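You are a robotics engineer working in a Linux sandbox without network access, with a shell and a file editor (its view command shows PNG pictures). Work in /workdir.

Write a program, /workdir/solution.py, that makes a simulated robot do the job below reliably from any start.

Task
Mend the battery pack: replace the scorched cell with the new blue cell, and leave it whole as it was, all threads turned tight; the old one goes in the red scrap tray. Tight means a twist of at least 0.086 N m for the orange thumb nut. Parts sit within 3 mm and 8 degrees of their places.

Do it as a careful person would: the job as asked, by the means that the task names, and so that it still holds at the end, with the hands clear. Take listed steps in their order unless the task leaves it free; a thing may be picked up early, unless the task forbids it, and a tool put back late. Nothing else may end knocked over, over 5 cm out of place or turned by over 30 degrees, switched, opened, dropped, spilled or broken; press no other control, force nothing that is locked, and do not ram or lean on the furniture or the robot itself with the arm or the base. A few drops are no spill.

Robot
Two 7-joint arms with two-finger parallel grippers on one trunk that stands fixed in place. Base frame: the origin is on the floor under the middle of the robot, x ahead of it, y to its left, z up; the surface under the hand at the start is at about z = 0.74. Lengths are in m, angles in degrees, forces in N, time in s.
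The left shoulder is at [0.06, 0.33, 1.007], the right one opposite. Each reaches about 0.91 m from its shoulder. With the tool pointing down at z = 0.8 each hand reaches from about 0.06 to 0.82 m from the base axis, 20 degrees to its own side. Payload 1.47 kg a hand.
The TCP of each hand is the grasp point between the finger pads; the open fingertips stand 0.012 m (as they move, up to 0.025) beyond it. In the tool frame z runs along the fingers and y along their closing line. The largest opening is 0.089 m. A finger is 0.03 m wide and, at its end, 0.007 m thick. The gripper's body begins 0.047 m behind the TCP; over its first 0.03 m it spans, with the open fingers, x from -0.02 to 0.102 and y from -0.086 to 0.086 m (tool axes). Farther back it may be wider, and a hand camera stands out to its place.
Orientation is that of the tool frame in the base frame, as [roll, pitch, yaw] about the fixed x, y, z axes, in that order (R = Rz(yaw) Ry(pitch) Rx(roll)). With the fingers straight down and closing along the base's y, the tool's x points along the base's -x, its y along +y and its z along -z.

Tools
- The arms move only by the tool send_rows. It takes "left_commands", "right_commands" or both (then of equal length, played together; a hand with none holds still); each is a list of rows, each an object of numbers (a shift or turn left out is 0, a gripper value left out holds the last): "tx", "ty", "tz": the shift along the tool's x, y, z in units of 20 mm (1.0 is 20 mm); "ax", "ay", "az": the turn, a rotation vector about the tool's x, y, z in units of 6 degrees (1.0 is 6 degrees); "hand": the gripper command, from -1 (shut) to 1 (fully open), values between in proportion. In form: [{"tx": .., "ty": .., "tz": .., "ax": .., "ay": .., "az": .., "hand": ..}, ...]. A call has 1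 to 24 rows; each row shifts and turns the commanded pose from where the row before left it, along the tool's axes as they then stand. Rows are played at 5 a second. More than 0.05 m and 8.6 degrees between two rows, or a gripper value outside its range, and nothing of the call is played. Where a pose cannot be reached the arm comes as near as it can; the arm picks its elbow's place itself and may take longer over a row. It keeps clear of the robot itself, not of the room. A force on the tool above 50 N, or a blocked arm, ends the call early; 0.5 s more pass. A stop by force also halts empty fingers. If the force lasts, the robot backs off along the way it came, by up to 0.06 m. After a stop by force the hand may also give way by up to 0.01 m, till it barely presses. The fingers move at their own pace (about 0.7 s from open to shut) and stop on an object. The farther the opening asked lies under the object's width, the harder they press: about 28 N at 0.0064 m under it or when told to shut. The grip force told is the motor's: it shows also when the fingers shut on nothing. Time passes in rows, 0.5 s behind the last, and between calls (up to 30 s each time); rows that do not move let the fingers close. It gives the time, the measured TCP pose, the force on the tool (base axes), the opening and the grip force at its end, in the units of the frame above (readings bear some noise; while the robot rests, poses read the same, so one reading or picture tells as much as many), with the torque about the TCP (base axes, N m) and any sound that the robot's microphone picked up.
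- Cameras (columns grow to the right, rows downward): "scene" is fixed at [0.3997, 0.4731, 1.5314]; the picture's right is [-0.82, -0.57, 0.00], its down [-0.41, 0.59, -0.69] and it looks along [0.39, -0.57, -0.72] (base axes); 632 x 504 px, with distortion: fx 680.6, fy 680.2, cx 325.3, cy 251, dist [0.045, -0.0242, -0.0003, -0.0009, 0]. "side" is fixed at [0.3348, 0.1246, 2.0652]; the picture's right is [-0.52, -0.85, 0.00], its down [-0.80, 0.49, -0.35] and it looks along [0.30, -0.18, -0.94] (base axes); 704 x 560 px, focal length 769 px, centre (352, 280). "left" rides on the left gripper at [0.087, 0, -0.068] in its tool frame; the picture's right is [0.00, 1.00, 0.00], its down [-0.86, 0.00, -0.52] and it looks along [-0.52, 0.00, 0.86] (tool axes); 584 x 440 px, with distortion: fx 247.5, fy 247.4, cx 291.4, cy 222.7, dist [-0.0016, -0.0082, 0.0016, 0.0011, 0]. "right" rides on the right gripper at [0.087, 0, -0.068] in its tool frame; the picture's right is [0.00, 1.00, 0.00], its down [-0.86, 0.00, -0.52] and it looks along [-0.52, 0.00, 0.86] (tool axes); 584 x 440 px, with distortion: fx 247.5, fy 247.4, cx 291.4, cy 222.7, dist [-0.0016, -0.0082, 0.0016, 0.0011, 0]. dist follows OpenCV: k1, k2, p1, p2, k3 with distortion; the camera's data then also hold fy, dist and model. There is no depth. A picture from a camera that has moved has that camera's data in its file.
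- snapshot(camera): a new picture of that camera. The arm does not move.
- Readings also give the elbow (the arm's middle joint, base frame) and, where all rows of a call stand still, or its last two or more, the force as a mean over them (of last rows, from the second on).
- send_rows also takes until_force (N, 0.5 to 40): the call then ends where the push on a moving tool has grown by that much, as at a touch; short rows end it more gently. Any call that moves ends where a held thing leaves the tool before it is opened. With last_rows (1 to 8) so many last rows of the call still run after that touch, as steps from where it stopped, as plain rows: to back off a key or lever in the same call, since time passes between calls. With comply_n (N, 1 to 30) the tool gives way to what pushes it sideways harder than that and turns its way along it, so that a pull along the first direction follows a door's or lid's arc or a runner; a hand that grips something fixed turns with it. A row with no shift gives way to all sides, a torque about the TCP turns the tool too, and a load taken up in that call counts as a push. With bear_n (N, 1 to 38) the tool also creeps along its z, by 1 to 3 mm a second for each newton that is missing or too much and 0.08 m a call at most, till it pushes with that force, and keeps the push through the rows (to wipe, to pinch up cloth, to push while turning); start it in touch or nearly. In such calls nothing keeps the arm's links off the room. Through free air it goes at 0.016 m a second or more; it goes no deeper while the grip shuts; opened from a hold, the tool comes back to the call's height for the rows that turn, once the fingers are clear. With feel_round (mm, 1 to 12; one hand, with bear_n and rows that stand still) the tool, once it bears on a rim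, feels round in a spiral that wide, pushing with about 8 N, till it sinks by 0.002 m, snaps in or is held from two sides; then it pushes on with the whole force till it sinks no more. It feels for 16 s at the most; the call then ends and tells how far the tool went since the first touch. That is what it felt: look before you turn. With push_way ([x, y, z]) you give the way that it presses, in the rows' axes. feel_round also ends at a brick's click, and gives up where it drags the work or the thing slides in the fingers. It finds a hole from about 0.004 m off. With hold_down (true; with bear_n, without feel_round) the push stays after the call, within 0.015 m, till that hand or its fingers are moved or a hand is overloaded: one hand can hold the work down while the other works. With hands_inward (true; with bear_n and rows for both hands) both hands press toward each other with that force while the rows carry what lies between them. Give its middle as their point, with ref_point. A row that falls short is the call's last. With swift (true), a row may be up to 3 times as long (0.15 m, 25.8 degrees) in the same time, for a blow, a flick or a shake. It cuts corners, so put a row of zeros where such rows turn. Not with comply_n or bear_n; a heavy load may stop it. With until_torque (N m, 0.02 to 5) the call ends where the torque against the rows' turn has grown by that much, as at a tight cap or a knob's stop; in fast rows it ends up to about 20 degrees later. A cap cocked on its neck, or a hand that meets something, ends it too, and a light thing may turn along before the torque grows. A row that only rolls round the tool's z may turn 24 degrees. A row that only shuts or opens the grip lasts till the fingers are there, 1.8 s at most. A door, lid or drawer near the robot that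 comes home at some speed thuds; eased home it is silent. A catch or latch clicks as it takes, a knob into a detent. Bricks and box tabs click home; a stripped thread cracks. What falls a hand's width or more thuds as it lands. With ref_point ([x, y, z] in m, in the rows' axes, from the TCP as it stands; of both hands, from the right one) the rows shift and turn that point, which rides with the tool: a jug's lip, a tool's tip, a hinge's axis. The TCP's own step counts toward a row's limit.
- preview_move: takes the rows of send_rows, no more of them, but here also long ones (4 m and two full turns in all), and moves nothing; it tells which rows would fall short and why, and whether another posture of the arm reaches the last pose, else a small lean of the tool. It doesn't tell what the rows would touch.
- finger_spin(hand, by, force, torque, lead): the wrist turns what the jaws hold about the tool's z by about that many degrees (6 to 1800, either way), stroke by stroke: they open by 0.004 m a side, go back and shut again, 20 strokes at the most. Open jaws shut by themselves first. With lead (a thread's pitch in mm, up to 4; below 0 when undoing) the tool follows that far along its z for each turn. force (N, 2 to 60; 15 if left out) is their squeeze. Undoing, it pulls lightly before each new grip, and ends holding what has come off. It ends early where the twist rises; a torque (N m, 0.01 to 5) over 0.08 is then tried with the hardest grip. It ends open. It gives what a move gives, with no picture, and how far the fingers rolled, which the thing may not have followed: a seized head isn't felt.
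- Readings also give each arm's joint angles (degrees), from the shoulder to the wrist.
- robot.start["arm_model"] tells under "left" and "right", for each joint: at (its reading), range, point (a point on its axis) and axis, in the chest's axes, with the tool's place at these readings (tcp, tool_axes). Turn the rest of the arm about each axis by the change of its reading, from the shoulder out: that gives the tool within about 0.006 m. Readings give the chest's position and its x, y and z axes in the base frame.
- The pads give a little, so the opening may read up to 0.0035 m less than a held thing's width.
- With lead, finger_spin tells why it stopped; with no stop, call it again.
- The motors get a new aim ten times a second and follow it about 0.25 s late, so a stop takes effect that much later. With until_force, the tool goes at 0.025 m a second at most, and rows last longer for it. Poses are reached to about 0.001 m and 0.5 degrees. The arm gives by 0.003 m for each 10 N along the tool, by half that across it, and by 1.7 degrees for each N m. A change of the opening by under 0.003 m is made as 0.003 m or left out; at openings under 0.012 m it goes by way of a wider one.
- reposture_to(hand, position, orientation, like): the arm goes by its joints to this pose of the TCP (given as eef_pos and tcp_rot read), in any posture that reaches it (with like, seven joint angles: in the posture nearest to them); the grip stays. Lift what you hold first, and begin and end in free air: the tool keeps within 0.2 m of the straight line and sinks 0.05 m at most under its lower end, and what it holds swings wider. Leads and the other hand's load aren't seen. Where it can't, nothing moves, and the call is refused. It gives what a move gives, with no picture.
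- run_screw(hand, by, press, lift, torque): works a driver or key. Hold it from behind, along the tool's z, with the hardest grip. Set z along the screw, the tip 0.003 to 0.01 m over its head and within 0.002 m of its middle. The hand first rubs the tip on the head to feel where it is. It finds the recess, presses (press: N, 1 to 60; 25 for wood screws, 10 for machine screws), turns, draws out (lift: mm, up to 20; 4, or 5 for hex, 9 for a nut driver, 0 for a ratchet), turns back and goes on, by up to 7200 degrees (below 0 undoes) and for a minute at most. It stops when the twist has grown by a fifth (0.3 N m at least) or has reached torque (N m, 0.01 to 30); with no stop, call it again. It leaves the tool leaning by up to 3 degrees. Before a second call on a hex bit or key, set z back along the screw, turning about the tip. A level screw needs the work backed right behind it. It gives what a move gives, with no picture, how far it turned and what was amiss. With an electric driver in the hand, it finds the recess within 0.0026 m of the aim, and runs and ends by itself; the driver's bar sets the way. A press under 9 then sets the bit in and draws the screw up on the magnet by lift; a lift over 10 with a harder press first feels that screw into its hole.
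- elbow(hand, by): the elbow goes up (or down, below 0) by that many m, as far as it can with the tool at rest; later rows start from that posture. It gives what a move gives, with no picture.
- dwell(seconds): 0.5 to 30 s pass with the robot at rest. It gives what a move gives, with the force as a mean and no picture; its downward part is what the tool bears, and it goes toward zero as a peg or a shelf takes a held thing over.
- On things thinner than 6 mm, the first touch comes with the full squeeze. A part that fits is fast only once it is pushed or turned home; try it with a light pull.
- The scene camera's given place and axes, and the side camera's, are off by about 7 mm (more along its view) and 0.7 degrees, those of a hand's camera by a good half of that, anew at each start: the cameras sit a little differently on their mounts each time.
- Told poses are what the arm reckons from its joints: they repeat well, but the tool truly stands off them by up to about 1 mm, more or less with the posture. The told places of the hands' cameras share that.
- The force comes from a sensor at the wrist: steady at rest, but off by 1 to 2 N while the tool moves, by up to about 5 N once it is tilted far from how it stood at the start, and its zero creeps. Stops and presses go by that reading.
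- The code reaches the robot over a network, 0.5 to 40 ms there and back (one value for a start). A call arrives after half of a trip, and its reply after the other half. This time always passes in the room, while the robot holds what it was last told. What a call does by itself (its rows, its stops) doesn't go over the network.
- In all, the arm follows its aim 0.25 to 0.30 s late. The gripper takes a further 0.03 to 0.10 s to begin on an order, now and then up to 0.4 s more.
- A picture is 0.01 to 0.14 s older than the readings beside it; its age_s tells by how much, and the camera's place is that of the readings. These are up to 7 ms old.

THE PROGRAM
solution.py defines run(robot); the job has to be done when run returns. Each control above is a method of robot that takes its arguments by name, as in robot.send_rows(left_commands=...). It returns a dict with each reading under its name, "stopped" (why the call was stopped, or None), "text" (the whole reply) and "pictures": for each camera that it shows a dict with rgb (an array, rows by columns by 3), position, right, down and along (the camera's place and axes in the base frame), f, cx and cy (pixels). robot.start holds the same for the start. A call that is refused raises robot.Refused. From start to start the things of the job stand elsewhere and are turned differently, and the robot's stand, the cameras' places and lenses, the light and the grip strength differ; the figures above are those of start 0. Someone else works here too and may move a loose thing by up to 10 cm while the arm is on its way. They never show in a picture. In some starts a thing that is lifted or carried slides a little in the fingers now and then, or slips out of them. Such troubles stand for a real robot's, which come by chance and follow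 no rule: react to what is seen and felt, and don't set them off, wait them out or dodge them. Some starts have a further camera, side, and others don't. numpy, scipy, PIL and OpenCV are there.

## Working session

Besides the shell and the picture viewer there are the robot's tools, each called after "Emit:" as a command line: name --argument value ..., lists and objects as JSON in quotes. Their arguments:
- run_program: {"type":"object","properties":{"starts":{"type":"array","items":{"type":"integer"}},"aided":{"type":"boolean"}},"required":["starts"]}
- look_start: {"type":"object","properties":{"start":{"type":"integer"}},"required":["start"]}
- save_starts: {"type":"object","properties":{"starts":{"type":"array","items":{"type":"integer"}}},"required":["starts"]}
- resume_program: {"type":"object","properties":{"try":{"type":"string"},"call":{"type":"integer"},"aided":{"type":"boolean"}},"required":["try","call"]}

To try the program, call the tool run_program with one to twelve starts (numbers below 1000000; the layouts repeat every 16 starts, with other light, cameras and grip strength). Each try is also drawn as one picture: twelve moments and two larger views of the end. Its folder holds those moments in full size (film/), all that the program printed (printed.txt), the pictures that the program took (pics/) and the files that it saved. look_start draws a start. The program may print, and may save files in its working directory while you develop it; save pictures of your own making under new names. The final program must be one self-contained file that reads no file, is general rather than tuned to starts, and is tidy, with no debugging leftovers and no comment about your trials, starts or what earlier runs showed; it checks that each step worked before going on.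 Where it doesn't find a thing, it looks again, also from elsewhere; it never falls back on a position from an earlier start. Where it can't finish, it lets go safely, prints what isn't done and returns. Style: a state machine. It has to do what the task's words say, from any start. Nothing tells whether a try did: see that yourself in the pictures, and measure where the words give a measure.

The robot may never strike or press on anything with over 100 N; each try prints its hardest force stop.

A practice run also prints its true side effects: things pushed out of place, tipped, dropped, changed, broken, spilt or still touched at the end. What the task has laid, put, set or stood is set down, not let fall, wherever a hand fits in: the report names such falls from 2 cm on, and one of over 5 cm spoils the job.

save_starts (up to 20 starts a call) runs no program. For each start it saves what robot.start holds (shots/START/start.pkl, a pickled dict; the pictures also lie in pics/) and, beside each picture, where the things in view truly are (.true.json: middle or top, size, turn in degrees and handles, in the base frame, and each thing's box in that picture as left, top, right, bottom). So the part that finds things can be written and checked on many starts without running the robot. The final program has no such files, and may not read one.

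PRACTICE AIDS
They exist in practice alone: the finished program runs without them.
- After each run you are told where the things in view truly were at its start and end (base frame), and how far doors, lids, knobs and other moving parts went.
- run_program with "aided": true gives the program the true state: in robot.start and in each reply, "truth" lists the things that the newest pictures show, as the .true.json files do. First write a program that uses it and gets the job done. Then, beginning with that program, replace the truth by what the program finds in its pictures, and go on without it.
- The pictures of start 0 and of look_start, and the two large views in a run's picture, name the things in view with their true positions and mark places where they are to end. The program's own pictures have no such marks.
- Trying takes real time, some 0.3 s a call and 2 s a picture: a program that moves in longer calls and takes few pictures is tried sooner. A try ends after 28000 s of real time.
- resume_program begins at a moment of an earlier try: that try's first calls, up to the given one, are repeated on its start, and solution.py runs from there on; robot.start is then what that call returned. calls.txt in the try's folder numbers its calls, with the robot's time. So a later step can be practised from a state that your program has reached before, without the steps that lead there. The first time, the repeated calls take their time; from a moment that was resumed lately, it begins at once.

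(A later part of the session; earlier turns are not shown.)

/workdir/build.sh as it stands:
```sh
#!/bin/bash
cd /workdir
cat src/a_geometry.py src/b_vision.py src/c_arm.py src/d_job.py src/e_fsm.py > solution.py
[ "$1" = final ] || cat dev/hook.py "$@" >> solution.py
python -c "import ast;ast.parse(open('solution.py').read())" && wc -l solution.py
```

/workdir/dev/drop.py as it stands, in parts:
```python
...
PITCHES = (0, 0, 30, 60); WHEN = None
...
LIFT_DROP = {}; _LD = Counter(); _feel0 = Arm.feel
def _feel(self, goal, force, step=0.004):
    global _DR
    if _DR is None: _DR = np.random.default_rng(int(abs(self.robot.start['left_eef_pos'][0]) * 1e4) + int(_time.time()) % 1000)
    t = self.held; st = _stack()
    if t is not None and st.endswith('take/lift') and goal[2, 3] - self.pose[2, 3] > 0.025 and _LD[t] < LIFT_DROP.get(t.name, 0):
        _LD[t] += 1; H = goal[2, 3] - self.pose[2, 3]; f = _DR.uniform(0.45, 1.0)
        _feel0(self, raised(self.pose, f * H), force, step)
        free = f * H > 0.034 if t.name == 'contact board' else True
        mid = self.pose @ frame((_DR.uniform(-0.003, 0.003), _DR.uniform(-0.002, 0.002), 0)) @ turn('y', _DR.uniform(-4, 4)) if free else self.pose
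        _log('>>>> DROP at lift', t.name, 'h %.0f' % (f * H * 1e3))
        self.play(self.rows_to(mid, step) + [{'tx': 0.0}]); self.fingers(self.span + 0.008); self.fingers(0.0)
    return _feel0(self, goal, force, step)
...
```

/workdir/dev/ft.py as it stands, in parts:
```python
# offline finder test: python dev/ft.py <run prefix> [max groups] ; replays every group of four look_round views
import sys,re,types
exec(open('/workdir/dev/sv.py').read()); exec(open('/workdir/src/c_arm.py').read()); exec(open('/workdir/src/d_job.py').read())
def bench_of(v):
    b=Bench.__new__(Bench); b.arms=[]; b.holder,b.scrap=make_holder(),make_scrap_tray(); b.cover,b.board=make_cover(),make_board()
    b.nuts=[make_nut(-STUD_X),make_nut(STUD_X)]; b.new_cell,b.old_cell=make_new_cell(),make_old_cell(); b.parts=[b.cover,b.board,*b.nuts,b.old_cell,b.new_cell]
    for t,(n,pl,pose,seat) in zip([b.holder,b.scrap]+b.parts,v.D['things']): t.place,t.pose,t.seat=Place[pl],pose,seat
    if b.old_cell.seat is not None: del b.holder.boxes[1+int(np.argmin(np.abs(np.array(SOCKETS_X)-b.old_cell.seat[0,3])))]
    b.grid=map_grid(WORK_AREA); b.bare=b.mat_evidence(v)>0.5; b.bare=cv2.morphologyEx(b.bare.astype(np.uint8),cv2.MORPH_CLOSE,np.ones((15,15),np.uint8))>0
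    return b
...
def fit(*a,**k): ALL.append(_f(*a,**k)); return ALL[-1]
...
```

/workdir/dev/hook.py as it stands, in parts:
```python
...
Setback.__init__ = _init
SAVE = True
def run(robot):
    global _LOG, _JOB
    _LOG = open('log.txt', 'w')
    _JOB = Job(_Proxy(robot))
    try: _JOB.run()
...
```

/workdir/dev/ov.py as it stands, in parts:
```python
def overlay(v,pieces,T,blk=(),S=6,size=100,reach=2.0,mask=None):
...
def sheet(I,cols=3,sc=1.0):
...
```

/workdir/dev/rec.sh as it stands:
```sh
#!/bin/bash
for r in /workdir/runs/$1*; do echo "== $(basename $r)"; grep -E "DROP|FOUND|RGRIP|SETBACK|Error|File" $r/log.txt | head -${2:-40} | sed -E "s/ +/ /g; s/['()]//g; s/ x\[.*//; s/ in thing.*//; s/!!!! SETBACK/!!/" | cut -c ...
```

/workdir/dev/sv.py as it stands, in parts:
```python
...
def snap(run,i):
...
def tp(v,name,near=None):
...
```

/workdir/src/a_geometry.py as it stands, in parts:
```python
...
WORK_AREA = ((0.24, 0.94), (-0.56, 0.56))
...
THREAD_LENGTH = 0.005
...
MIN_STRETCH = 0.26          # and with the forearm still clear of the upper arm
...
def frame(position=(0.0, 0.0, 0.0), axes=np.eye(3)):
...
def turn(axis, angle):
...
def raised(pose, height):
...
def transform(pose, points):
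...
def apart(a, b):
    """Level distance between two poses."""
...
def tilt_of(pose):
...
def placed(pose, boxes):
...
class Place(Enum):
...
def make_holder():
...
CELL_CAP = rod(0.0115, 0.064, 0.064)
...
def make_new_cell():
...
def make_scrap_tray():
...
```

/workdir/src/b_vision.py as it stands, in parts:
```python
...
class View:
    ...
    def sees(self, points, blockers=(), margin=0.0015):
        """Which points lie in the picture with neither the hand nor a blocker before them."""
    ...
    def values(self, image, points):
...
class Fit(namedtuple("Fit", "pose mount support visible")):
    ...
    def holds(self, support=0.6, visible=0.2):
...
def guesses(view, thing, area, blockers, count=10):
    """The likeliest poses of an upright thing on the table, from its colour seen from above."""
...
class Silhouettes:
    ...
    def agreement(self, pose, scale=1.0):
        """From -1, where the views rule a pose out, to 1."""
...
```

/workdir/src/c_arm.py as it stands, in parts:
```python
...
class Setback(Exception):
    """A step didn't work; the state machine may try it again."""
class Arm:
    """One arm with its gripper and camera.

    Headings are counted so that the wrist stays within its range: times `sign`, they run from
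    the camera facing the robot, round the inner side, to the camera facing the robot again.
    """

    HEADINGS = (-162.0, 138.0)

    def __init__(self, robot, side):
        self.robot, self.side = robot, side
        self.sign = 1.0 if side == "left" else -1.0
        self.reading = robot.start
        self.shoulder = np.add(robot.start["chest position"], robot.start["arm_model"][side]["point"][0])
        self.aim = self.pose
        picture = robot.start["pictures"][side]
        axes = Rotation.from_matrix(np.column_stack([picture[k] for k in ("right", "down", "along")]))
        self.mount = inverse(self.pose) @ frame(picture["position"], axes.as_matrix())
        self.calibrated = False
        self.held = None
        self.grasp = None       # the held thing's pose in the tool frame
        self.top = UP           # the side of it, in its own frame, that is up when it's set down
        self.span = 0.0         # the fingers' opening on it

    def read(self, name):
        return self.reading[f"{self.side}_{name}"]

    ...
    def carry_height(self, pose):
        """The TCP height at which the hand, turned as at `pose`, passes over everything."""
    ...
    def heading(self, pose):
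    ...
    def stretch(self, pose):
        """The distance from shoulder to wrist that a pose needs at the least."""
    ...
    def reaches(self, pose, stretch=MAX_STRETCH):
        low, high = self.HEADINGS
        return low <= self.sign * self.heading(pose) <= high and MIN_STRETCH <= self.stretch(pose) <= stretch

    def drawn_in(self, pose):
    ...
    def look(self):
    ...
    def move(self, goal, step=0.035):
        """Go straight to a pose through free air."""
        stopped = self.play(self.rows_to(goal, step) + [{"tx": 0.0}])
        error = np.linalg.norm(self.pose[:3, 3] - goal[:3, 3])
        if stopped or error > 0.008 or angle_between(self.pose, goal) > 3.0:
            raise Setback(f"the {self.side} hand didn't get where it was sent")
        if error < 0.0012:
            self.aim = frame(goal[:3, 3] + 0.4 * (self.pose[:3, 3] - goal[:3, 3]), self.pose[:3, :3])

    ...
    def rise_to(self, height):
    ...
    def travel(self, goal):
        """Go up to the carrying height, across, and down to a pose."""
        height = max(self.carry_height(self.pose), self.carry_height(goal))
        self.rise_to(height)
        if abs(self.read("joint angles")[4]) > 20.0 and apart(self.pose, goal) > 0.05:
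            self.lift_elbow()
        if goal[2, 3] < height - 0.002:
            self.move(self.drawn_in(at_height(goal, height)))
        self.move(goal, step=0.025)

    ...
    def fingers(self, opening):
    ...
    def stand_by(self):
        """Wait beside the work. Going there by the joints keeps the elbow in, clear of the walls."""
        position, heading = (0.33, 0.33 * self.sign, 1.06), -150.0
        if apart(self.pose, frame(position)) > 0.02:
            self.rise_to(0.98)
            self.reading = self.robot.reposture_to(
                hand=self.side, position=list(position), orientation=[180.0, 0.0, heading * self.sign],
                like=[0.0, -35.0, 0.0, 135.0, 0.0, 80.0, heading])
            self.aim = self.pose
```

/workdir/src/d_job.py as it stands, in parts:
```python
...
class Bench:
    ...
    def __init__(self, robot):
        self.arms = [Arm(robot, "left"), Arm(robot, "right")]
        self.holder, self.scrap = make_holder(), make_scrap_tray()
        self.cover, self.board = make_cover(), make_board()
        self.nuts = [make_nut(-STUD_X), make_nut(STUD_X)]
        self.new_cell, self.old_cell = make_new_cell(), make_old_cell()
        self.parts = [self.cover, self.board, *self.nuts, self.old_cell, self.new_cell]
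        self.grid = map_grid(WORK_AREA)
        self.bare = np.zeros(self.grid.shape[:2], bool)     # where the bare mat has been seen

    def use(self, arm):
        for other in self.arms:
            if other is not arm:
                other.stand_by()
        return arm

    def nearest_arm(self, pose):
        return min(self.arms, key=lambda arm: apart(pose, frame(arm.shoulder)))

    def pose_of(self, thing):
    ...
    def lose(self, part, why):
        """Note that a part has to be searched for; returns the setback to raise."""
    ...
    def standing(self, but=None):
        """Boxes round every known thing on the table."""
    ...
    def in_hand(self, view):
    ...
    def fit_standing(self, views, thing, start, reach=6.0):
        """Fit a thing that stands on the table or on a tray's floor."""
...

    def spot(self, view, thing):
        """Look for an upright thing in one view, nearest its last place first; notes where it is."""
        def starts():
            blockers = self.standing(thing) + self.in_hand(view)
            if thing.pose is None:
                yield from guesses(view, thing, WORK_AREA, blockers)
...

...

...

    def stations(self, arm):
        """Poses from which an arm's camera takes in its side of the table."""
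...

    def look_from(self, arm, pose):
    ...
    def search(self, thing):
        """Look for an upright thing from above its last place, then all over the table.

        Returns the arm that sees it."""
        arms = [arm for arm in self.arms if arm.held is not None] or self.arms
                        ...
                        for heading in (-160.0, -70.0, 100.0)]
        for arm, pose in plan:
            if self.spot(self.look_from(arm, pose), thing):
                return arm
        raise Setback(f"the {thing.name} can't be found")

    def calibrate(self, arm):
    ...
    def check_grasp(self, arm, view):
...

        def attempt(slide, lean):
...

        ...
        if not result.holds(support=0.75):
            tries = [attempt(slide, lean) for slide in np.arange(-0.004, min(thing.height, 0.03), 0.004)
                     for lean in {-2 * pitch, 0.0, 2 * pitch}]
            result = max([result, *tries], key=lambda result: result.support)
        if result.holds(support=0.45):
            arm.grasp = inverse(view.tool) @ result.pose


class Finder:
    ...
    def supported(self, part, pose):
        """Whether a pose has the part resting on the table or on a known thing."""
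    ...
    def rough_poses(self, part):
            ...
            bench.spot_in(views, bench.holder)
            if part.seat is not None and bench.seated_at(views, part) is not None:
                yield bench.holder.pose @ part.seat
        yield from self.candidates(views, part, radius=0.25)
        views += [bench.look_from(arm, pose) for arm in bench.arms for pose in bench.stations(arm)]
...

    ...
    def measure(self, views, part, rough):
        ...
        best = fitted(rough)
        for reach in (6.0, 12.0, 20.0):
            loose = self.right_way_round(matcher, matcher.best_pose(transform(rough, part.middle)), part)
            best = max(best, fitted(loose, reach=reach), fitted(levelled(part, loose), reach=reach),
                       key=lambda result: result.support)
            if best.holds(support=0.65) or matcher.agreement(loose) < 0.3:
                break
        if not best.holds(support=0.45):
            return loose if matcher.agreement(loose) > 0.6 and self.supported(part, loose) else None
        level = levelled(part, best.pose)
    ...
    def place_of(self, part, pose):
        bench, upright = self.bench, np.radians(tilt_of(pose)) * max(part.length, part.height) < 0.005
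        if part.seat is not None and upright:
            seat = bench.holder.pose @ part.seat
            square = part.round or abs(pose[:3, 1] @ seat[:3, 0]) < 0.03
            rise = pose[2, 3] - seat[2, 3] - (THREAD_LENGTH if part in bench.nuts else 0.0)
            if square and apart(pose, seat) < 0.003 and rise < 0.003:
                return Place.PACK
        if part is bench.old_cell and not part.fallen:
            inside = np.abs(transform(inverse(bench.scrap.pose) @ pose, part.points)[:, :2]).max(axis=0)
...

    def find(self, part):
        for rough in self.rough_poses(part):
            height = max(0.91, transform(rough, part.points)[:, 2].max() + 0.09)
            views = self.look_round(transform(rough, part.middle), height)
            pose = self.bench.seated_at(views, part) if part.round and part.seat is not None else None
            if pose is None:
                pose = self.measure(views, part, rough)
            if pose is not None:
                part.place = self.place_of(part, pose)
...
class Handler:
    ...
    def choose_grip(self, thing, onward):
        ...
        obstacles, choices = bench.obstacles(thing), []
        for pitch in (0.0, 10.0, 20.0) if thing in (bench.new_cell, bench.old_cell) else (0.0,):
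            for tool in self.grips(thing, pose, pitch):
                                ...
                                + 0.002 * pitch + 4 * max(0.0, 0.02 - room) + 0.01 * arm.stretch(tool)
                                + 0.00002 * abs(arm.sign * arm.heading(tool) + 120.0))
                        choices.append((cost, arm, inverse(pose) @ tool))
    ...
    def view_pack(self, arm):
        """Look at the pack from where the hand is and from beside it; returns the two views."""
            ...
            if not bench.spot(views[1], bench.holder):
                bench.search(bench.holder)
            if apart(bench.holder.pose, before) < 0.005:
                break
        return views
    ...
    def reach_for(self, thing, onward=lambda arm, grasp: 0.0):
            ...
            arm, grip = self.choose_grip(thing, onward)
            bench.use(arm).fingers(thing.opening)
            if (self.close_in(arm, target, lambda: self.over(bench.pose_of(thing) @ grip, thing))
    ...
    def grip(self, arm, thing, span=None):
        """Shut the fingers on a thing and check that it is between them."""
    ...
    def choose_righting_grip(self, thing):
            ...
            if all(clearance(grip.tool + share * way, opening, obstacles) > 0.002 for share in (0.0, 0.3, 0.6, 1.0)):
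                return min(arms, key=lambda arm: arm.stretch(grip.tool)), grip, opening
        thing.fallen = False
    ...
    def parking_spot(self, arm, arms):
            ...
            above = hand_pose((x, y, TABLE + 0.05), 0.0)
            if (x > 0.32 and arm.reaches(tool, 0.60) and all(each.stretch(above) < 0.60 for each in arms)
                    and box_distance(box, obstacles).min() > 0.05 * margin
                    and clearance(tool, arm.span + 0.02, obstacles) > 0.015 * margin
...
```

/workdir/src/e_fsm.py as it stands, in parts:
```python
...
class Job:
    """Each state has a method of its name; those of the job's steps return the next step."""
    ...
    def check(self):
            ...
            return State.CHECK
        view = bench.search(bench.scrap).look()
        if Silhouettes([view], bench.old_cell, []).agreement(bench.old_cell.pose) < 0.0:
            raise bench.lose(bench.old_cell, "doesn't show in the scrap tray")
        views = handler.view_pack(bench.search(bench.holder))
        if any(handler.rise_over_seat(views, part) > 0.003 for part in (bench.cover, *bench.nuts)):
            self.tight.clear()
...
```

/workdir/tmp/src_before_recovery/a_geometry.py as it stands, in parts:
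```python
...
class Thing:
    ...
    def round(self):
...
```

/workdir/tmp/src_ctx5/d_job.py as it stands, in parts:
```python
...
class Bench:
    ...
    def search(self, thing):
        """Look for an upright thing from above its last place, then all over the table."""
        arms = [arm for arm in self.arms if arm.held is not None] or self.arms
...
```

```bash
cd /workdir; python - <<'E'
p='src/d_job.py'; s=open(p).read()
old=s[s.index("    def spot(self, view, thing):"):s.index("    def stations(")]
new='''    def sightings(self, view, thing):
        """The poses at which one view shows an upright thing, nearest its last place first."""
        def starts():
            blockers = self.standing(thing) + self.in_hand(view)
            if thing.pose is None:
                yield from guesses(view, thing, WORK_AREA, blockers)
                return
            yield thing.pose
            area = [(max(low, middle - 0.15), min(high, middle + 0.15))
                    for middle, (low, high) in zip(thing.pose[:2, 3], WORK_AREA)]
            for pose in sorted(guesses(view, thing, area, blockers), key=lambda pose: apart(pose, thing.pose)):
                yield pose if pose[:2, 0] @ thing.pose[:2, 0] >= 0 else pose @ turn("z", 180.0)

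        for start in starts():
            result = self.fit_standing([view], thing, start, reach=10.0)
            if result.holds(support=0.6 if thing is self.scrap else 0.7,
                            visible=0.25 if thing is self.holder else 0.4):
                yield result.pose

    def spot(self, view, thing):
        """Look for an upright thing in one view and note where it is; returns whether it shows."""
        for thing.pose in self.sightings(view, thing):
            return True
        return False

    def spot_in(self, views, thing):
        """Likewise, but a new place counts only once a second view bears it out, which it
        doesn't for a picture of the thing on a leaflet."""
        earlier = [] if thing.pose is None else [thing.pose]
        for view in views:
            fresh = []
            for pose in self.sightings(view, thing):
                if any(apart(pose, other) < 0.015 for other in earlier):
                    thing.pose = pose
                    return True
                fresh.append(pose)
            earlier += fresh
        return False

    def seated_at(self, views, part):
        """Where a part is that sits on or a little over its seat in the pack, or None."""
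        seat = self.holder.pose @ part.seat
        if part in self.cells:      # its neighbours leave little but its cap in view
            cap, colour = transform(seat, CELL_CAP), "brown" if part is self.old_cell else "white"
            shares = [view.values(view.patches[colour], cap).mean() for view in views if view.sees(cap).all()]
            return seat if shares and np.mean(shares) > 0.7 else None
        others = [box for other in self.parts if other.place is Place.PACK and other is not part
                  and other.seat[2, 3] + other.height > part.seat[2, 3] + part.height
                  for box in placed(self.pose_of(other), other.boxes)]
        slack = np.array([0.002, 0.002, 0.005, 0.01, 0.01, 0.01])
        results = [fit(views, part.pieces, raised(seat, rise), slack, lambda pose, view: others, 5.0)
                   for rise in (0.0, 0.005, 0.015, 0.03)]
        result = max(results, key=lambda result: result.support)
        return result.pose if result.holds(support=0.5) else None

'''
s=s.replace(old,new)
s=s.replace('''        self.parts = [self.cover, self.board, *self.nuts, self.old_cell, self.new_cell]
''','''        self.cells = [self.old_cell, self.new_cell]
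        self.parts = [self.cover, self.board, *self.nuts, *self.cells]
''')
s=s.replace("if thing in (bench.new_cell, bench.old_cell) else","if thing in bench.cells else")
s=s.replace('''        for arm, pose in plan:
            if self.spot(self.look_from(arm, pose), thing):
                return arm
        raise Setback(f"the {thing.name} can't be found")
''','''        if not self.spot_in((self.look_from(arm, pose) for arm, pose in plan), thing):
            raise Setback(f"the {thing.name} can't be found")
''')
s=s.replace('''        """Look for an upright thing from above its last place, then all over the table.

        Returns the arm that sees it."""''','''        """Look for an upright thing from above its last place, then all over the table."""''')
s=s.replace('''        if pose is None:
            raise self.bench.lose(part, "doesn't show in its place")
        return pose[2, 3] - self.bench.pose_of(part)[2, 3]''','''        seat = self.bench.pose_of(part)
        if pose is None or apart(pose, seat) > 0.003:
            raise self.bench.lose(part, "doesn't show in its place")
        return pose[2, 3] - seat[2, 3]''')
s=s.replace('''            if part.seat is not None and bench.seated_at(views, part) is not None:
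                yield bench.holder.pose @ part.seat
''','''            seated = None if part.seat is None else bench.seated_at(views, part)
            if seated is not None:
                yield seated
''')
s=s.replace('''            pose = self.bench.seated_at(views, part) if part.round and part.seat is not None else None
''','''            pose = bench.seated_at(views, part) if part in bench.cells and part.seat is not None else None
''')
s=s.replace('''    def find(self, part):
        for rough''','''    def find(self, part):
        bench = self.bench
        for rough''')
s=s.replace('''        for reach in (6.0, 12.0, 20.0):
            loose =''','''        for reach in (6.0, 12.0, 20.0):
            if best.holds(support=0.65):
                break
            loose =''')
s=s.replace('''            if best.holds(support=0.65) or matcher.agreement(loose) < 0.3:
                break
''','''            if matcher.agreement(loose) < 0.3:
                break
''')
s=s.replace('''            return loose if matcher.agreement(loose) > 0.6 and self.supported(part, loose) else None''','''            blurred = part.round and matcher.agreement(loose) > 0.6 and self.supported(part, loose)
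            return loose if blurred else None''')
s=s.replace('''        if part.seat is not None and upright:
            seat = bench.holder.pose @ part.seat
            square = part.round or abs(pose[:3, 1] @ seat[:3, 0]) < 0.03
            rise = pose[2, 3] - seat[2, 3] - (THREAD_LENGTH if part in bench.nuts else 0.0)
            if square and apart(pose, seat) < 0.003 and rise < 0.003:
                return Place.PACK
''','''        if part.seat is not None:
            seat = bench.holder.pose @ part.seat
            square = part.round or abs(pose[:3, 1] @ seat[:3, 0]) < 0.03
            rise = pose[2, 3] - seat[2, 3] - (THREAD_LENGTH if part in bench.nuts else 0.0)
            if upright and square and apart(pose, seat) < 0.003 and rise < 0.003:
                return Place.PACK
            if part in bench.cells and apart(pose, seat) < 0.008 and tilt_of(pose) < 20.0 and rise < 0.018:
                part.fallen = True      # it leans in its socket, and the usual grip squares it up
                return Place.PACK
''')
s=s.replace("bench.use(arm).fingers(thing.opening)","bench.use(arm).fingers(0.07 if thing.fallen and thing.place is Place.PACK else thing.opening)")
s=s.replace('''            tries = [attempt(slide, lean) for slide in np.arange(-0.004, min(thing.height, 0.03), 0.004)
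                     for lean in {-2 * pitch, 0.0, 2 * pitch}]
            result = max([result, *tries], key=lambda result: result.support)
''','''            slides = np.arange(max(-0.016, -thing.height / 4), min(thing.height, 0.03), 0.004)
            tries = [attempt(slide, lean) for slide in slides for lean in {-2 * pitch, 0.0, 2 * pitch}]
            result = max([result, *tries], key=lambda result: result.support
                         - 8.0 * np.linalg.norm((result.pose - view.tool @ arm.grasp)[:3, 3]))
''')
s=s.replace("+ 0.00002 * abs(arm.sign * arm.heading(tool) + 120.0))","+ 0.00002 * abs(arm.sign * arm.heading(tool) + 120.0) + 0.1 * arm.balks_near(tool))")
s=s.replace("return min(arms, key=lambda arm: arm.stretch(grip.tool)), grip, opening","return min(arms, key=lambda arm: arm.stretch(grip.tool) + arm.balks_near(grip.tool)), grip, opening")
s=s.replace("            if (x > 0.32 and arm.reaches(tool, 0.60) and all(each.stretch(above) < 0.60 for each in arms)\n",
"            if (x > 0.32 and arm.reaches(tool, 0.60) and not arm.balks_near(tool)\n                    and all(each.reaches(above, 0.60) for each in arms)\n")
s=s.replace('''    def nearest_arm(self, pose):
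        return min(self.arms, key=lambda arm: apart(pose, frame(arm.shoulder)))''','''    def nearest_arm(self, pose):
        return min(self.arms, key=lambda arm: apart(pose, frame(arm.shoulder)) + 0.05 * arm.balks_near(pose))''')
open(p,'w').write(s)

p='src/c_arm.py'; s=open(p).read()
s=s.replace('''    HEADINGS = (-162.0, 138.0)
''','''    HEADINGS = (-162.0, 138.0)
    MAX_BEARING = 53.0      # from the shoulder inwards; beyond it the elbow meets the trunk
''')
s=s.replace('''        self.span = 0.0         # the fingers' opening on it
''','''        self.span = 0.0         # the fingers' opening on it
        self.balks = []         # poses that it has failed to get to
        self.cramped = False    # and whether it still stands as it did then
''')
s=s.replace('''        low, high = self.HEADINGS
        return low <= self.sign * self.heading(pose) <= high and MIN_STRETCH <= self.stretch(pose) <= stretch
''','''        (low, high), (ahead, aside) = self.HEADINGS, pose[:2, 3] - self.shoulder[:2]
        return (low <= self.sign * self.heading(pose) <= high and MIN_STRETCH <= self.stretch(pose) <= stretch
                and np.degrees(np.arctan2(-self.sign * aside, ahead)) <= self.MAX_BEARING)

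    def balks_near(self, pose):
        return sum(apart(pose, balk) < 0.05 for balk in self.balks)
''')
s=s.replace('''            raise Setback(f"the {self.side} hand didn't get''','''            self.balks.append(goal)
            self.cramped = True
            raise Setback(f"the {self.side} hand didn't get''')
s=s.replace('''        height = max(self.carry_height(self.pose), self.carry_height(goal))
        self.rise_to(height)
''','''        if self.cramped:
            self.stand_by()
        height = max(self.carry_height(self.pose), self.carry_height(goal))
        self.rise_to(height)
''')
s=s.replace('''        if apart(self.pose, frame(position)) > 0.02:
            self.rise_to(0.98)
''','''        self.cramped = False
        if apart(self.pose, frame(position)) > 0.02:
            self.rise_to(0.98)
''')
open(p,'w').write(s)

p='src/e_fsm.py'; s=open(p).read()
s=s.replace('''        view = bench.search(bench.scrap).look()
''','''        bench.search(bench.scrap)
        view = bench.active.look()
''')
s=s.replace('''        views = handler.view_pack(bench.search(bench.holder))
''','''        bench.search(bench.holder)
        views = handler.view_pack(bench.active)
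''')
open(p,'w').write(s)
p='src/d_job.py'; s=open(p).read()
s=s.replace('''        self.holder, self.scrap = make_holder(), make_scrap_tray()
''','''        self.active = None      # the arm at work; the other stands by
        self.holder, self.scrap = make_holder(), make_scrap_tray()
''')
s=s.replace('''                other.stand_by()
        return arm
''','''                other.stand_by()
        self.active = arm
        return arm
''')
open(p,'w').write(s)
p='dev/ft.py'; s=open(p).read()
s=s.replace("b.parts=[b.cover,b.board,*b.nuts,b.old_cell,b.new_cell]","b.cells=[b.old_cell,b.new_cell]; b.parts=[b.cover,b.board,*b.nuts,b.old_cell,b.new_cell]")
open(p,'w').write(s)
E
grep -n "for thing.pose" -B3 -A3 src/d_job.py; grep -n "def stand_by" -A12 src/c_arm.py
```

```text
104-
105-    def spot(self, view, thing):
106-        """Look for an upright thing in one view and note where it is; returns whether it shows."""
107:        for thing.pose in self.sightings(view, thing):
108-            return True
109-        return False
110-
169:    def stand_by(self):
170-        """Wait beside the work. Going there by the joints keeps the elbow in, clear of the walls."""
171-        position, heading = (0.33, 0.33 * self.sign, 1.06), -150.0
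172-        self.cramped = False
173-        if apart(self.pose, frame(position)) > 0.02:
174-            self.rise_to(0.98)
175-            self.reading = self.robot.reposture_to(
176-                hand=self.side, position=list(position), orientation=[180.0, 0.0, heading * self.sign],
177-                like=[0.0, -35.0, 0.0, 135.0, 0.0, 80.0, heading])
178-            self.aim = self.pose
```

```bash
cd /workdir; python - <<'E'
p='src/d_job.py'; s=open(p).read()
s=s.replace('''        for thing.pose in self.sightings(view, thing):
            return True
        return False
''','''        pose = next(self.sightings(view, thing), None)
        if pose is not None:
            thing.pose = pose
        return pose is not None
''')
open(p,'w').write(s)
E
cat > dev/st.py <<'E'
# offline survey test
import sys; args=sys.argv[1:]; sys.argv=['x']
exec(open('/workdir/dev/ft.py').read().split("if __name__=='__main__':\n    n=")[0])
for d in sorted(sum([glob.glob(f'/workdir/runs/{a}*') for a in args],[])):
    run=d.split('/')[-1]; t0=time.time()
    V=[snap(run,i) for i in range(4)]; b=bench_of(V[0]); b.holder.pose=None; used=[]
    ok=b.spot_in((used.append(i) or V[i] for i in (2,3,0,1)),b.holder); T=[tp(v,'cell holder') for v in V if tp(v,'cell holder') is not None][0]
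    out='%s holder %s %s n%d'%(run,ok,ok and np.round((b.holder.pose-T)[:2,3]*1e3),len(used))
    if run!='030_start28':
        W=[snap(run,i) for i in range(19)]; mounts={W[18].h:W[18].mount}
        for i in range(19,90):
            if len(mounts)==2: break
            try: w=snap(run,i); mounts[w.h]=w.mount
            except IndexError: break
        b=bench_of(W[18]); b.new_cell.pose=b.scrap.pose=None
        W=[w for h in ('left','right') for w in W[:18] if w.h==h]
        for w in W: w.mount=mounts.get(w.h,w.mount)
        for thing,name in ((b.new_cell,'new cell'),(b.scrap,'scrap tray')):
            used=[]; ok=b.spot_in((used.append(1) or w for w in W),thing)
            c=[np.array(t['centre'][:2]) for w in W for t in w.truth if {'new cell':'blue cell'}.get(name,name) in t['name'] and 'centre' in t]
            out+=' | %s %s %s n%d'%(name,ok,ok and '%.1f'%(1e3*min(np.linalg.norm(x-thing.pose[:2,3]) for x in c)),len(used))
    print(out,'%.0fs'%(time.time()-t0),flush=True)
E
python dev/st.py 029 030 > tmp/s1.txt 2>&1 & python dev/st.py 026_start1 026_start2[123] 025_start1[59] > tmp/s2.txt 2>&1; wait; cat tmp/s1.txt tmp/s2.txt
```

```text
029_start16 holder True [-9.  3.] n2 | new cell True 3.3 n2 | scrap tray True 1.1 n7 18s
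029_start20 holder True [-1. -1.] n2 | new cell True 0.7 n2 | scrap tray True 2.3 n2 17s
029_start24 holder True [ 1. -5.] n2 | new cell True 0.4 n2 | scrap tray True 2.0 n2 11s
029_start25 holder True [-4. -3.] n2 | new cell True 2.2 n2 | scrap tray True 4.2 n7 27s
029_start26 holder True [-1. -4.] n2 | new cell True 4.0 n2 | scrap tray True 3.8 n4 20s
029_start27 holder True [-3. -0.] n2 | new cell True 5.4 n2 | scrap tray True 5.1 n2 14s
030_start28 holder True [ 1. -3.] n2 4s
030_start29 holder True [ 2. -2.] n2 | new cell True 6.4 n2 | scrap tray True 4.8 n2 9s
030_start30 holder True [-1. -2.] n2 | new cell True 2.5 n2 | scrap tray True 11.8 n2 11s
025_start15 holder True [ 6. -5.] n2 | new cell False False n18 | scrap tray True 3.1 n7 33s
025_start19 holder True [-6.  1.] n2 | new cell False False n18 | scrap tray True 3.0 n6 40s
026_start16 holder True [-8.  3.] n2 | new cell False False n18 | scrap tray True 1.4 n7 38s
026_start17 holder True [-6. -2.] n2 | new cell False False n18 | scrap tray True 3.8 n7 27s
026_start18 holder True [-6. -0.] n2 | new cell False False n18 | scrap tray True 1.8 n3 12s
026_start21 holder True [ 5. -4.] n2 | new cell False False n18 | scrap tray True 6.1 n2 11s
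026_start22 holder True [ 2. -1.] n2 | new cell False False n18 | scrap tray True 0.9 n7 14s
026_start23 holder True [-2.  3.] n2 | new cell False False n18 | scrap tray True 5.0 n4 12s
```

```bash
cd /workdir; cat > tmp/o1.py <<'E'
DROP = {'new cell': 1}; PITCHES = (0, 30); LIFT_DROP = {'cover': 2, 'contact board': 1, 'scorched cell': 2}; Job.VISITS_PER_STATE = 8
E
sed -i 's/f = _DR.uniform(0.45, 1.0)/f = _DR.uniform(0.9, 1.0) if t.name == "contact board" else _DR.uniform(0.45, 1.0)/; s/free = f \* H > 0.034/free = f * H > 0.032/' dev/drop.py; ./build.sh dev/drop.py tmp/o1.py
# keep the echoed text short
python - <<'E'
p='/workdir/dev/hook.py'; s=open(p).read()
if '_print0' not in s:
    s=s.replace("SAVE = True\n","SAVE = True\n_print0 = print\ndef print(*a, **k):\n    if 'file' in k or not str(a[0]).startswith('Setback'): _print0(*a, **k)\n")
    open(p,'w').write(s)
E
./build.sh dev/drop.py tmp/o1.py
```

```text
1994 solution.py
1997 solution.py
```

Emit:
run_program --starts '[28,29,30]' --aided true

```text
start 28: the program ran to its end; ended at 1225 s after 743 calls; force stops 0; side effects: none; picture: runs/031_start28/film.png
truly, at the start (base frame, m): cell holder middle [0.576, -0.088, 0.795], turned -93.0 degrees; blue cell middle [0.501, 0.074, 0.776], turned -37.0 degrees; pack cover middle [0.576, -0.088, 0.796], turned -93.0 degrees; orange thumb nut middle [0.579, -0.021, 0.846], turned -93.0 degrees; orange thumb nut middle [0.573, -0.155, 0.846], turned -93.0 degrees; red scrap tray top [0.649, -0.269, 0.744], turned -93.0 degrees; red scrap tray middle [0.649, -0.269, 0.752], turned -93.0 degrees; pack parts tray middle [0.602, 0.146, 0.748], turned -89.0 degrees
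truly, at the end (base frame, m): cell holder middle [0.576, -0.088, 0.795], turned -93.0 degrees; blue cell middle [0.579, -0.042, 0.788], turned -93.0 degrees; blue cell middle [0.578, -0.065, 0.788], turned -93.0 degrees; blue cell middle [0.577, -0.089, 0.788], turned -93.0 degrees; blue cell middle [0.432, -0.4, 0.749], turned -180.0 degrees; blue cell middle [0.574, -0.134, 0.788], turned -93.0 degrees; contact board middle [0.382, -0.048, 0.745], turned -149.0 degrees; pack cover middle [0.4, -0.271, 0.78], turned 155.0 degrees; orange thumb nut middle [0.432, -0.192, 0.75], turned 149.0 degrees; orange thumb nut middle [0.432, -0.112, 0.75], turned 146.0 degrees; scorched cell middle [0.649, -0.268, 0.776], turned -28.0 degrees; red scrap tray top [0.649, -0.269, 0.744], turned -93.0 degrees
Not done: fitting the new cell; refitting the contact board; refitting the cover; putting the thumb nuts back on; tightening the thumb nuts; checking the mended pack.
calls [743, 176]

start 29: the program ran to its end; ended at 1182 s after 637 calls; force stops 0; side effects: none; picture: runs/031_start29/film.png
truly, at the start (base frame, m): cell holder middle [0.543, 0.06, 0.795], turned -116.0 degrees; blue cell middle [0.499, 0.368, 0.776], turned 131.0 degrees; pack cover middle [0.543, 0.06, 0.796], turned -116.0 degrees; orange thumb nut middle [0.572, 0.12, 0.846], turned -116.0 degrees; orange thumb nut middle [0.514, -0.001, 0.846], turned -116.0 degrees; red scrap tray top [0.631, -0.138, 0.744], turned -73.0 degrees; red scrap tray middle [0.631, -0.138, 0.752], turned -73.0 degrees; orange workshop t-shirt middle [0.609, -0.439, 0.776], its own corners (two of the hem, then the upper outer ends) [[0.613, -0.358, 0.742], [0.632, -0.434, 0.741],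 [0.511, -0.455, 0.741], [0.682, -0.378, 0.743]], the middle of its top edge [0.557, -0.529, 0.742], 17% lying open; battery pack leaflet middle [0.828, -0.046, 0.873], turned -91.0 degrees
truly, at the end (base frame, m): cell holder middle [0.542, 0.059, 0.795], turned -115.0 degrees; blue cell middle [0.562, 0.1, 0.788], turned -115.0 degrees; blue cell middle [0.552, 0.079, 0.788], turned -115.0 degrees; blue cell middle [0.542, 0.059, 0.788], turned -115.0 degrees; blue cell middle [0.499, 0.368, 0.776], turned 131.0 degrees; blue cell middle [0.523, 0.017, 0.788], turned -115.0 degrees; contact board middle [0.403, 0.256, 0.745], turned -26.0 degrees; pack cover middle [0.369, 0.064, 0.78], turned 25.0 degrees; orange thumb nut middle [0.385, 0.16, 0.75], turned -102.0 degrees; orange thumb nut middle [0.399, -0.031, 0.75], turned 122.0 degrees; scorched cell middle [0.629, -0.137, 0.776], turned -28.0 degrees; red scrap tray top [0.631, -0.138, 0.744], turned -73.0 degrees; orange workshop t-shirt middle [0.609, -0.439, 0.776], its own corners (two of the hem, then the upper outer ends) [[0.613, -0.358, 0.742], [0.632, -0.434, 0.741], [0.511, -0.455, 0.741], [0.682, -0.378, 0.743]], the middle of its top edge [0.557, -0.529, 0.742], 17% lying open; pack parts tray middle [0.605, 0.324, 0.748], turned -86.0 degrees
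Not done: fitting the new cell; refitting the contact board; refitting the cover; putting the thumb nuts back on; tightening the thumb nuts; checking the mended pack.
calls [637, 179]

start 30: the program ran to its end; ended at 1291 s after 874 calls; force stops 0; side effects: none; picture: runs/031_start30/film.png
truly, at the start (base frame, m): cell holder middle [0.612, -0.008, 0.795], turned -57.0 degrees; blue cell middle [0.633, 0.187, 0.776], turned 177.0 degrees; pack cover middle [0.612, -0.008, 0.796], turned -57.0 degrees; orange thumb nut middle [0.575, 0.048, 0.846], turned -57.0 degrees; orange thumb nut middle [0.649, -0.064, 0.846], turned -57.0 degrees; red scrap tray top [0.649, -0.192, 0.744], turned -98.0 degrees; red scrap tray middle [0.649, -0.192, 0.752], turned -98.0 degrees; pack parts tray middle [0.648, 0.277, 0.748], turned -84.0 degrees
truly, at the end (base frame, m): cell holder middle [0.612, -0.011, 0.795], turned -58.0 degrees; blue cell middle [0.624, -0.03, 0.788], turned -51.0 degrees; pack cover middle [0.613, -0.01, 0.796], turned -58.0 degrees; orange thumb nut middle [0.577, 0.046, 0.846], turned -75.0 degrees; orange thumb nut middle [0.647, -0.068, 0.846], turned -165.0 degrees; scorched cell middle [0.649, -0.191, 0.776], turned -29.0 degrees; red scrap tray top [0.649, -0.192, 0.744], turned -98.0 degrees
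The pack is mended and the scorched cell is in the scrap tray.
calls [874, 163]
```

```bash
cd /workdir; dev/rec.sh 031 32
```

```text
== 031_start28
>>>> DROP at lift cover h 57
!! the cover slipped out of the fingers
 FOUND cover ASKEW, mid [576. -86. 814.] err [ 0.06 -0.18 -0.26] tilt 0 true tilt 0,
 RGRIP cover right cost 0.03 span 0.039 top [-0. 0. 1.] pitch 0 heading -94
>>>> DROP at lift contact board h 34
!! the contact board slipped out of the fingers
 FOUND contact board PACK, mid [576. -88. 826.] err [-0.23 -0.43 0.16] tilt 0 true tilt 0,
>>>> DROP at lift scorched cell h 63
!! the scorched cell slipped out of the fingers
 FOUND scorched cell PACK, mid [ 581. -106. 796.] err [-0.41 0.29 -0.16] tilt 16 true tilt 16,
>>>> DROP at lift scorched cell h 63
!! the scorched cell slipped out of the fingers
>>>> DROP new cell f 0.20 pitch 0
!! the new cell slipped out of the fingers
 FOUND new cell ASKEW, mid [473. -27. 749.] err [-0.69 -0.52 0.21] tilt 90 true tilt 90,
 RGRIP new cell right cost 1.03 span 0.018 top [-0.48 -0.88 -0. ] pitch 0 heading 127
 FOUND new cell ASKEW, mid [ 417. -399. 749.] err [-0.26 -0.41 0.19] tilt 90 true tilt 90,
 RGRIP new cell right cost 1.14 span 0.018 top [ 0.99 0.14 -0. ] pitch 15 heading -90
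 FOUND new cell ASKEW, mid [ 431. -401. 749.] err [0.03 0.16 0.17] tilt 90 true tilt 90,
 RGRIP new cell right cost 1.14 span 0.018 top [0.97 0.24 0. ] pitch 15 heading -92
 FOUND new cell ASKEW, mid [ 415. -400. 749.] err [-0.72 0.44 0.17] tilt 90 true tilt 90,
 RGRIP new cell right cost 1.16 span 0.018 top [-1. 0.02 -0. ] pitch 15 heading -90
 FOUND new cell ASKEW, mid [ 432. -401. 749.] err [0.16 0.09 0.19] tilt 90 true tilt 90,
 RGRIP new cell right cost 1.14 span 0.018 top [-0.22 0.98 0. ] pitch 15 heading -90
 FOUND new cell ASKEW, mid [ 416. -400. 749.] err [-0.06 0.34 0.19] tilt 90 true tilt 90,
 RGRIP new cell right cost 1.14 span 0.018 top [-0.89 0.46 -0. ] pitch 15 heading -90
 FOUND new cell ASKEW, mid [ 416. -400. 749.] err [0.41 0.35 0.19] tilt 90 true tilt 90,
 RGRIP new cell right cost 1.15 span 0.018 top [-1. -0.09 0. ] pitch 15 heading -91
 FOUND new cell ASKEW, mid [ 432. -401. 749.] err [ 0.02 -0.58 0.19] tilt 90 true tilt 90,
 RGRIP new cell right cost 1.16 span 0.018 top [0.99 0.17 0. ] pitch 15 heading -90
== 031_start29
>>>> DROP at lift cover h 82
!! the cover slipped out of the fingers
 FOUND cover ASKEW, mid [542. 58. 813.] err [-1.01 0.02 -1. ] tilt 8 true tilt 8,
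 RGRIP cover left cost 0.07 span 0.039 top [0. 0. 1.] pitch 0 heading 63
>>>> DROP at lift contact board h 35
!! the contact board slipped out of the fingers
 FOUND contact board TABLE, mid [402. 256. 745.] err [-0.95 -0.04 0.05] tilt 0 true tilt 0,
>>>> DROP at lift scorched cell h 69
!! the scorched cell slipped out of the fingers
>>>> DROP at lift scorched cell h 85
!! the scorched cell slipped out of the fingers
!! the new cell isnt standing where it was
!! the new cell cant be found
!! the new cell cant be found
!! the new cell cant be found
!! the new cell cant be found
!! the new cell cant be found
!! the new cell cant be found
!! the new cell cant be found
!! the new cell cant be found
== 031_start30
>>>> DROP at lift cover h 58
!! the cover slipped out of the fingers
 FOUND cover PACK, mid [612. -10. 795.] err [-0.33 0.35 -0.66] tilt 0 true tilt 0,
>>>> DROP at lift cover h 47
!! the cover slipped out of the fingers
 FOUND cover PACK, mid [612. -10. 795.] err [ 0. -0. -0.73] tilt 0 true tilt 0,
>>>> DROP at lift contact board h 34
!! the contact board slipped out of the fingers
 FOUND contact board PACK, mid [612. -10. 826.] err [-0.34 0.25 -0.49] tilt 0 true tilt 0,
>>>> DROP at lift scorched cell h 52
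!! the scorched cell slipped out of the fingers
>>>> DROP at lift scorched cell h 75
!! the scorched cell slipped out of the fingers
>>>> DROP new cell f 0.77 pitch 30
!! the new cell slipped out of the fingers
 FOUND new cell ASKEW, mid [519. -5. 749.] err [0.04 0.33 0.2 ] tilt 90 true tilt 90,
 RGRIP new cell left cost 0.56 span 0.018 top [-0. 0. 1.] pitch 60 heading -42
!! the thumb nut isnt standing where it was
 FOUND thumb nut TABLE, mid [ 462. -110. 750.] err [ 0.32 0.08 -0.28] tilt 0 true tilt 0,
```

```bash
cd /workdir; grep -n -B7 -A0 -m1 "isn't standing" runs/031_start29/log.txt | sed -E 's/ +/ /g' | cut -c1-190; grep -n "fit new cell" runs/031_start29/log.txt | head -5 | sed -E 's/ +/ /g'| cut -c1-170; awk '/isn.t standing/{f=1} f' runs/031_start29/log.txt | grep -E "SNAP|cand|FOUND|f sup" | head -24 | sed -E 's/ +/ /g' | cut -c1-120
```

```text
518-#398 t638 r fit_cell/install/take_to/take/reach_for/use/stand_by/rise_to/move n7 [0.6301, -0.1372, 0.9802] [179.5, -0.6, 150.0] err [1. 0. 0.2] F[0.9, 0.3, -0.6] Mz0.0 w0.04 g0.1 q=-10,3
519-#399 t640 r fit_cell/install/take_to/take/reach_for/use/stand_by n0 [0.3299, -0.3299, 1.0595] [179.9, 0.2, 149.9] F[0.7, -0.2, 0.1] Mz0.0 w0.04 g0.0 {'hand': 'right', 'position': [0.33, 
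520-#400 t641 l fit_cell/install/take_to/take/reach_for/fingers n1 [0.3298, 0.3298, 1.06] [-180.0, 0.1, -150.0] F[0.1, -0.9, 0.4] Mz0.0 w0.0403 g0.0 q=5,-41,-3,136,-2,84,-147 ey=0.35
521-#401 t644 l fit_cell/install/take_to/take/reach_for/close_in/travel/move n14 [0.5014, 0.3733, 0.8983] [179.9, 0.4, -53.3] err [ 0.02 -0.18 -0.7 ] F[0.0, -0.7, 0.7] Mz0.01 w0.0403 g0.0 q=
522-#402 SNAP 82 fit_cell/install/take_to/take/reach_for/close_in/look
523- fit new cell 1 sup 0.59 vis 1.00 [497.7 370.3 740. ] yaw 0.7 TRUE-ERR [-1.33 2.34 -3.5 ] yaw 0.0 tilt 0
524- fit new cell 1 sup 0.67 vis 1.00 [497.7 370.5 740. ] yaw 8.1 TRUE-ERR [-1.34 2.45 -3.5 ] yaw 0.0 tilt 0
525:!!!! SETBACK the new cell isn't standing where it was
56: fit new cell 1 sup 0.87 vis 1.00 [505.1 372.3 740. ] yaw 3.7 TRUE-ERR [ 6.12 4.29 -3.5 ] yaw 0.0 tilt 0
57: fit new cell 1 sup 0.00 vis 0.13 [656. 68. 740.] yaw 0.0 TRUE-ERR [ 157. -300. -3.5] yaw 0.0 tilt 0
58: fit new cell 1 sup 0.00 vis 0.09 [240. 140. 740.] yaw 0.0 TRUE-ERR [-259. -228. -3.5] yaw 0.0 tilt 0
59: fit new cell 1 sup 0.00 vis 0.13 [938. -76. 740.] yaw 0.0 TRUE-ERR [ 439. -444. -3.5] yaw 0.0 tilt 0
60: fit new cell 1 sup 0.88 vis 1.00 [501.4 373.5 740. ] yaw -3.3 TRUE-ERR [ 2.38 5.48 -3.5 ] yaw 0.0 tilt 0
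#406 SNAP 83 find_part/find/rough_poses/look_round/look_from/look
#408 SNAP 84 find_part/find/rough_poses/look_round/look_from/look
#410 SNAP 85 find_part/find/rough_poses/look_round/look_from/look
#412 SNAP 86 find_part/find/rough_poses/look_round/look_from/look
#415 SNAP 87 find_part/find/rough_poses/look_from/look
#417 SNAP 88 find_part/find/rough_poses/look_from/look
#419 SNAP 89 find_part/find/rough_poses/look_from/look
#422 SNAP 90 find_part/find/rough_poses/look_from/look
#426 SNAP 91 find_part/find/rough_poses/look_from/look
#428 SNAP 92 find_part/find/rough_poses/look_from/look
#430 SNAP 93 find_part/find/rough_poses/look_from/look
#433 SNAP 94 find_part/find/rough_poses/look_from/look
#436 SNAP 95 find_part/find/rough_poses/look_round/look_from/look
#438 SNAP 96 find_part/find/rough_poses/look_round/look_from/look
#440 SNAP 97 find_part/find/rough_poses/look_round/look_from/look
#442 SNAP 98 find_part/find/rough_poses/look_round/look_from/look
#445 SNAP 99 find_part/find/rough_poses/look_from/look
#447 SNAP 100 find_part/find/rough_poses/look_from/look
#449 SNAP 101 find_part/find/rough_poses/look_from/look
#452 SNAP 102 find_part/find/rough_poses/look_from/look
#455 SNAP 103 find_part/find/rough_poses/look_from/look
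#457 SNAP 104 find_part/find/rough_poses/look_from/look
#459 SNAP 105 find_part/find/rough_poses/look_from/look
#462 SNAP 106 find_part/find/rough_poses/look_from/look
```

```bash
cd /workdir; cat > tmp/a.py <<'E'
exec(open('/workdir/dev/sv.py').read())
I=[]; T=frame((0.499,0.368,0.744)); c=make_new_cell()
v=snap('031_start29',82); I.append(overlay(v,c.pieces,T,mask='blue',size=110))
for i in (83,84,85,86,87):
    v=snap('031_start29',i); v.masks['blue']=v.patches['blue']; I.append(overlay(v,c.pieces,T,mask='blue',size=110))
sheet(I,3,0.8)
E
python tmp/a.py
```

```text
(no output)
```

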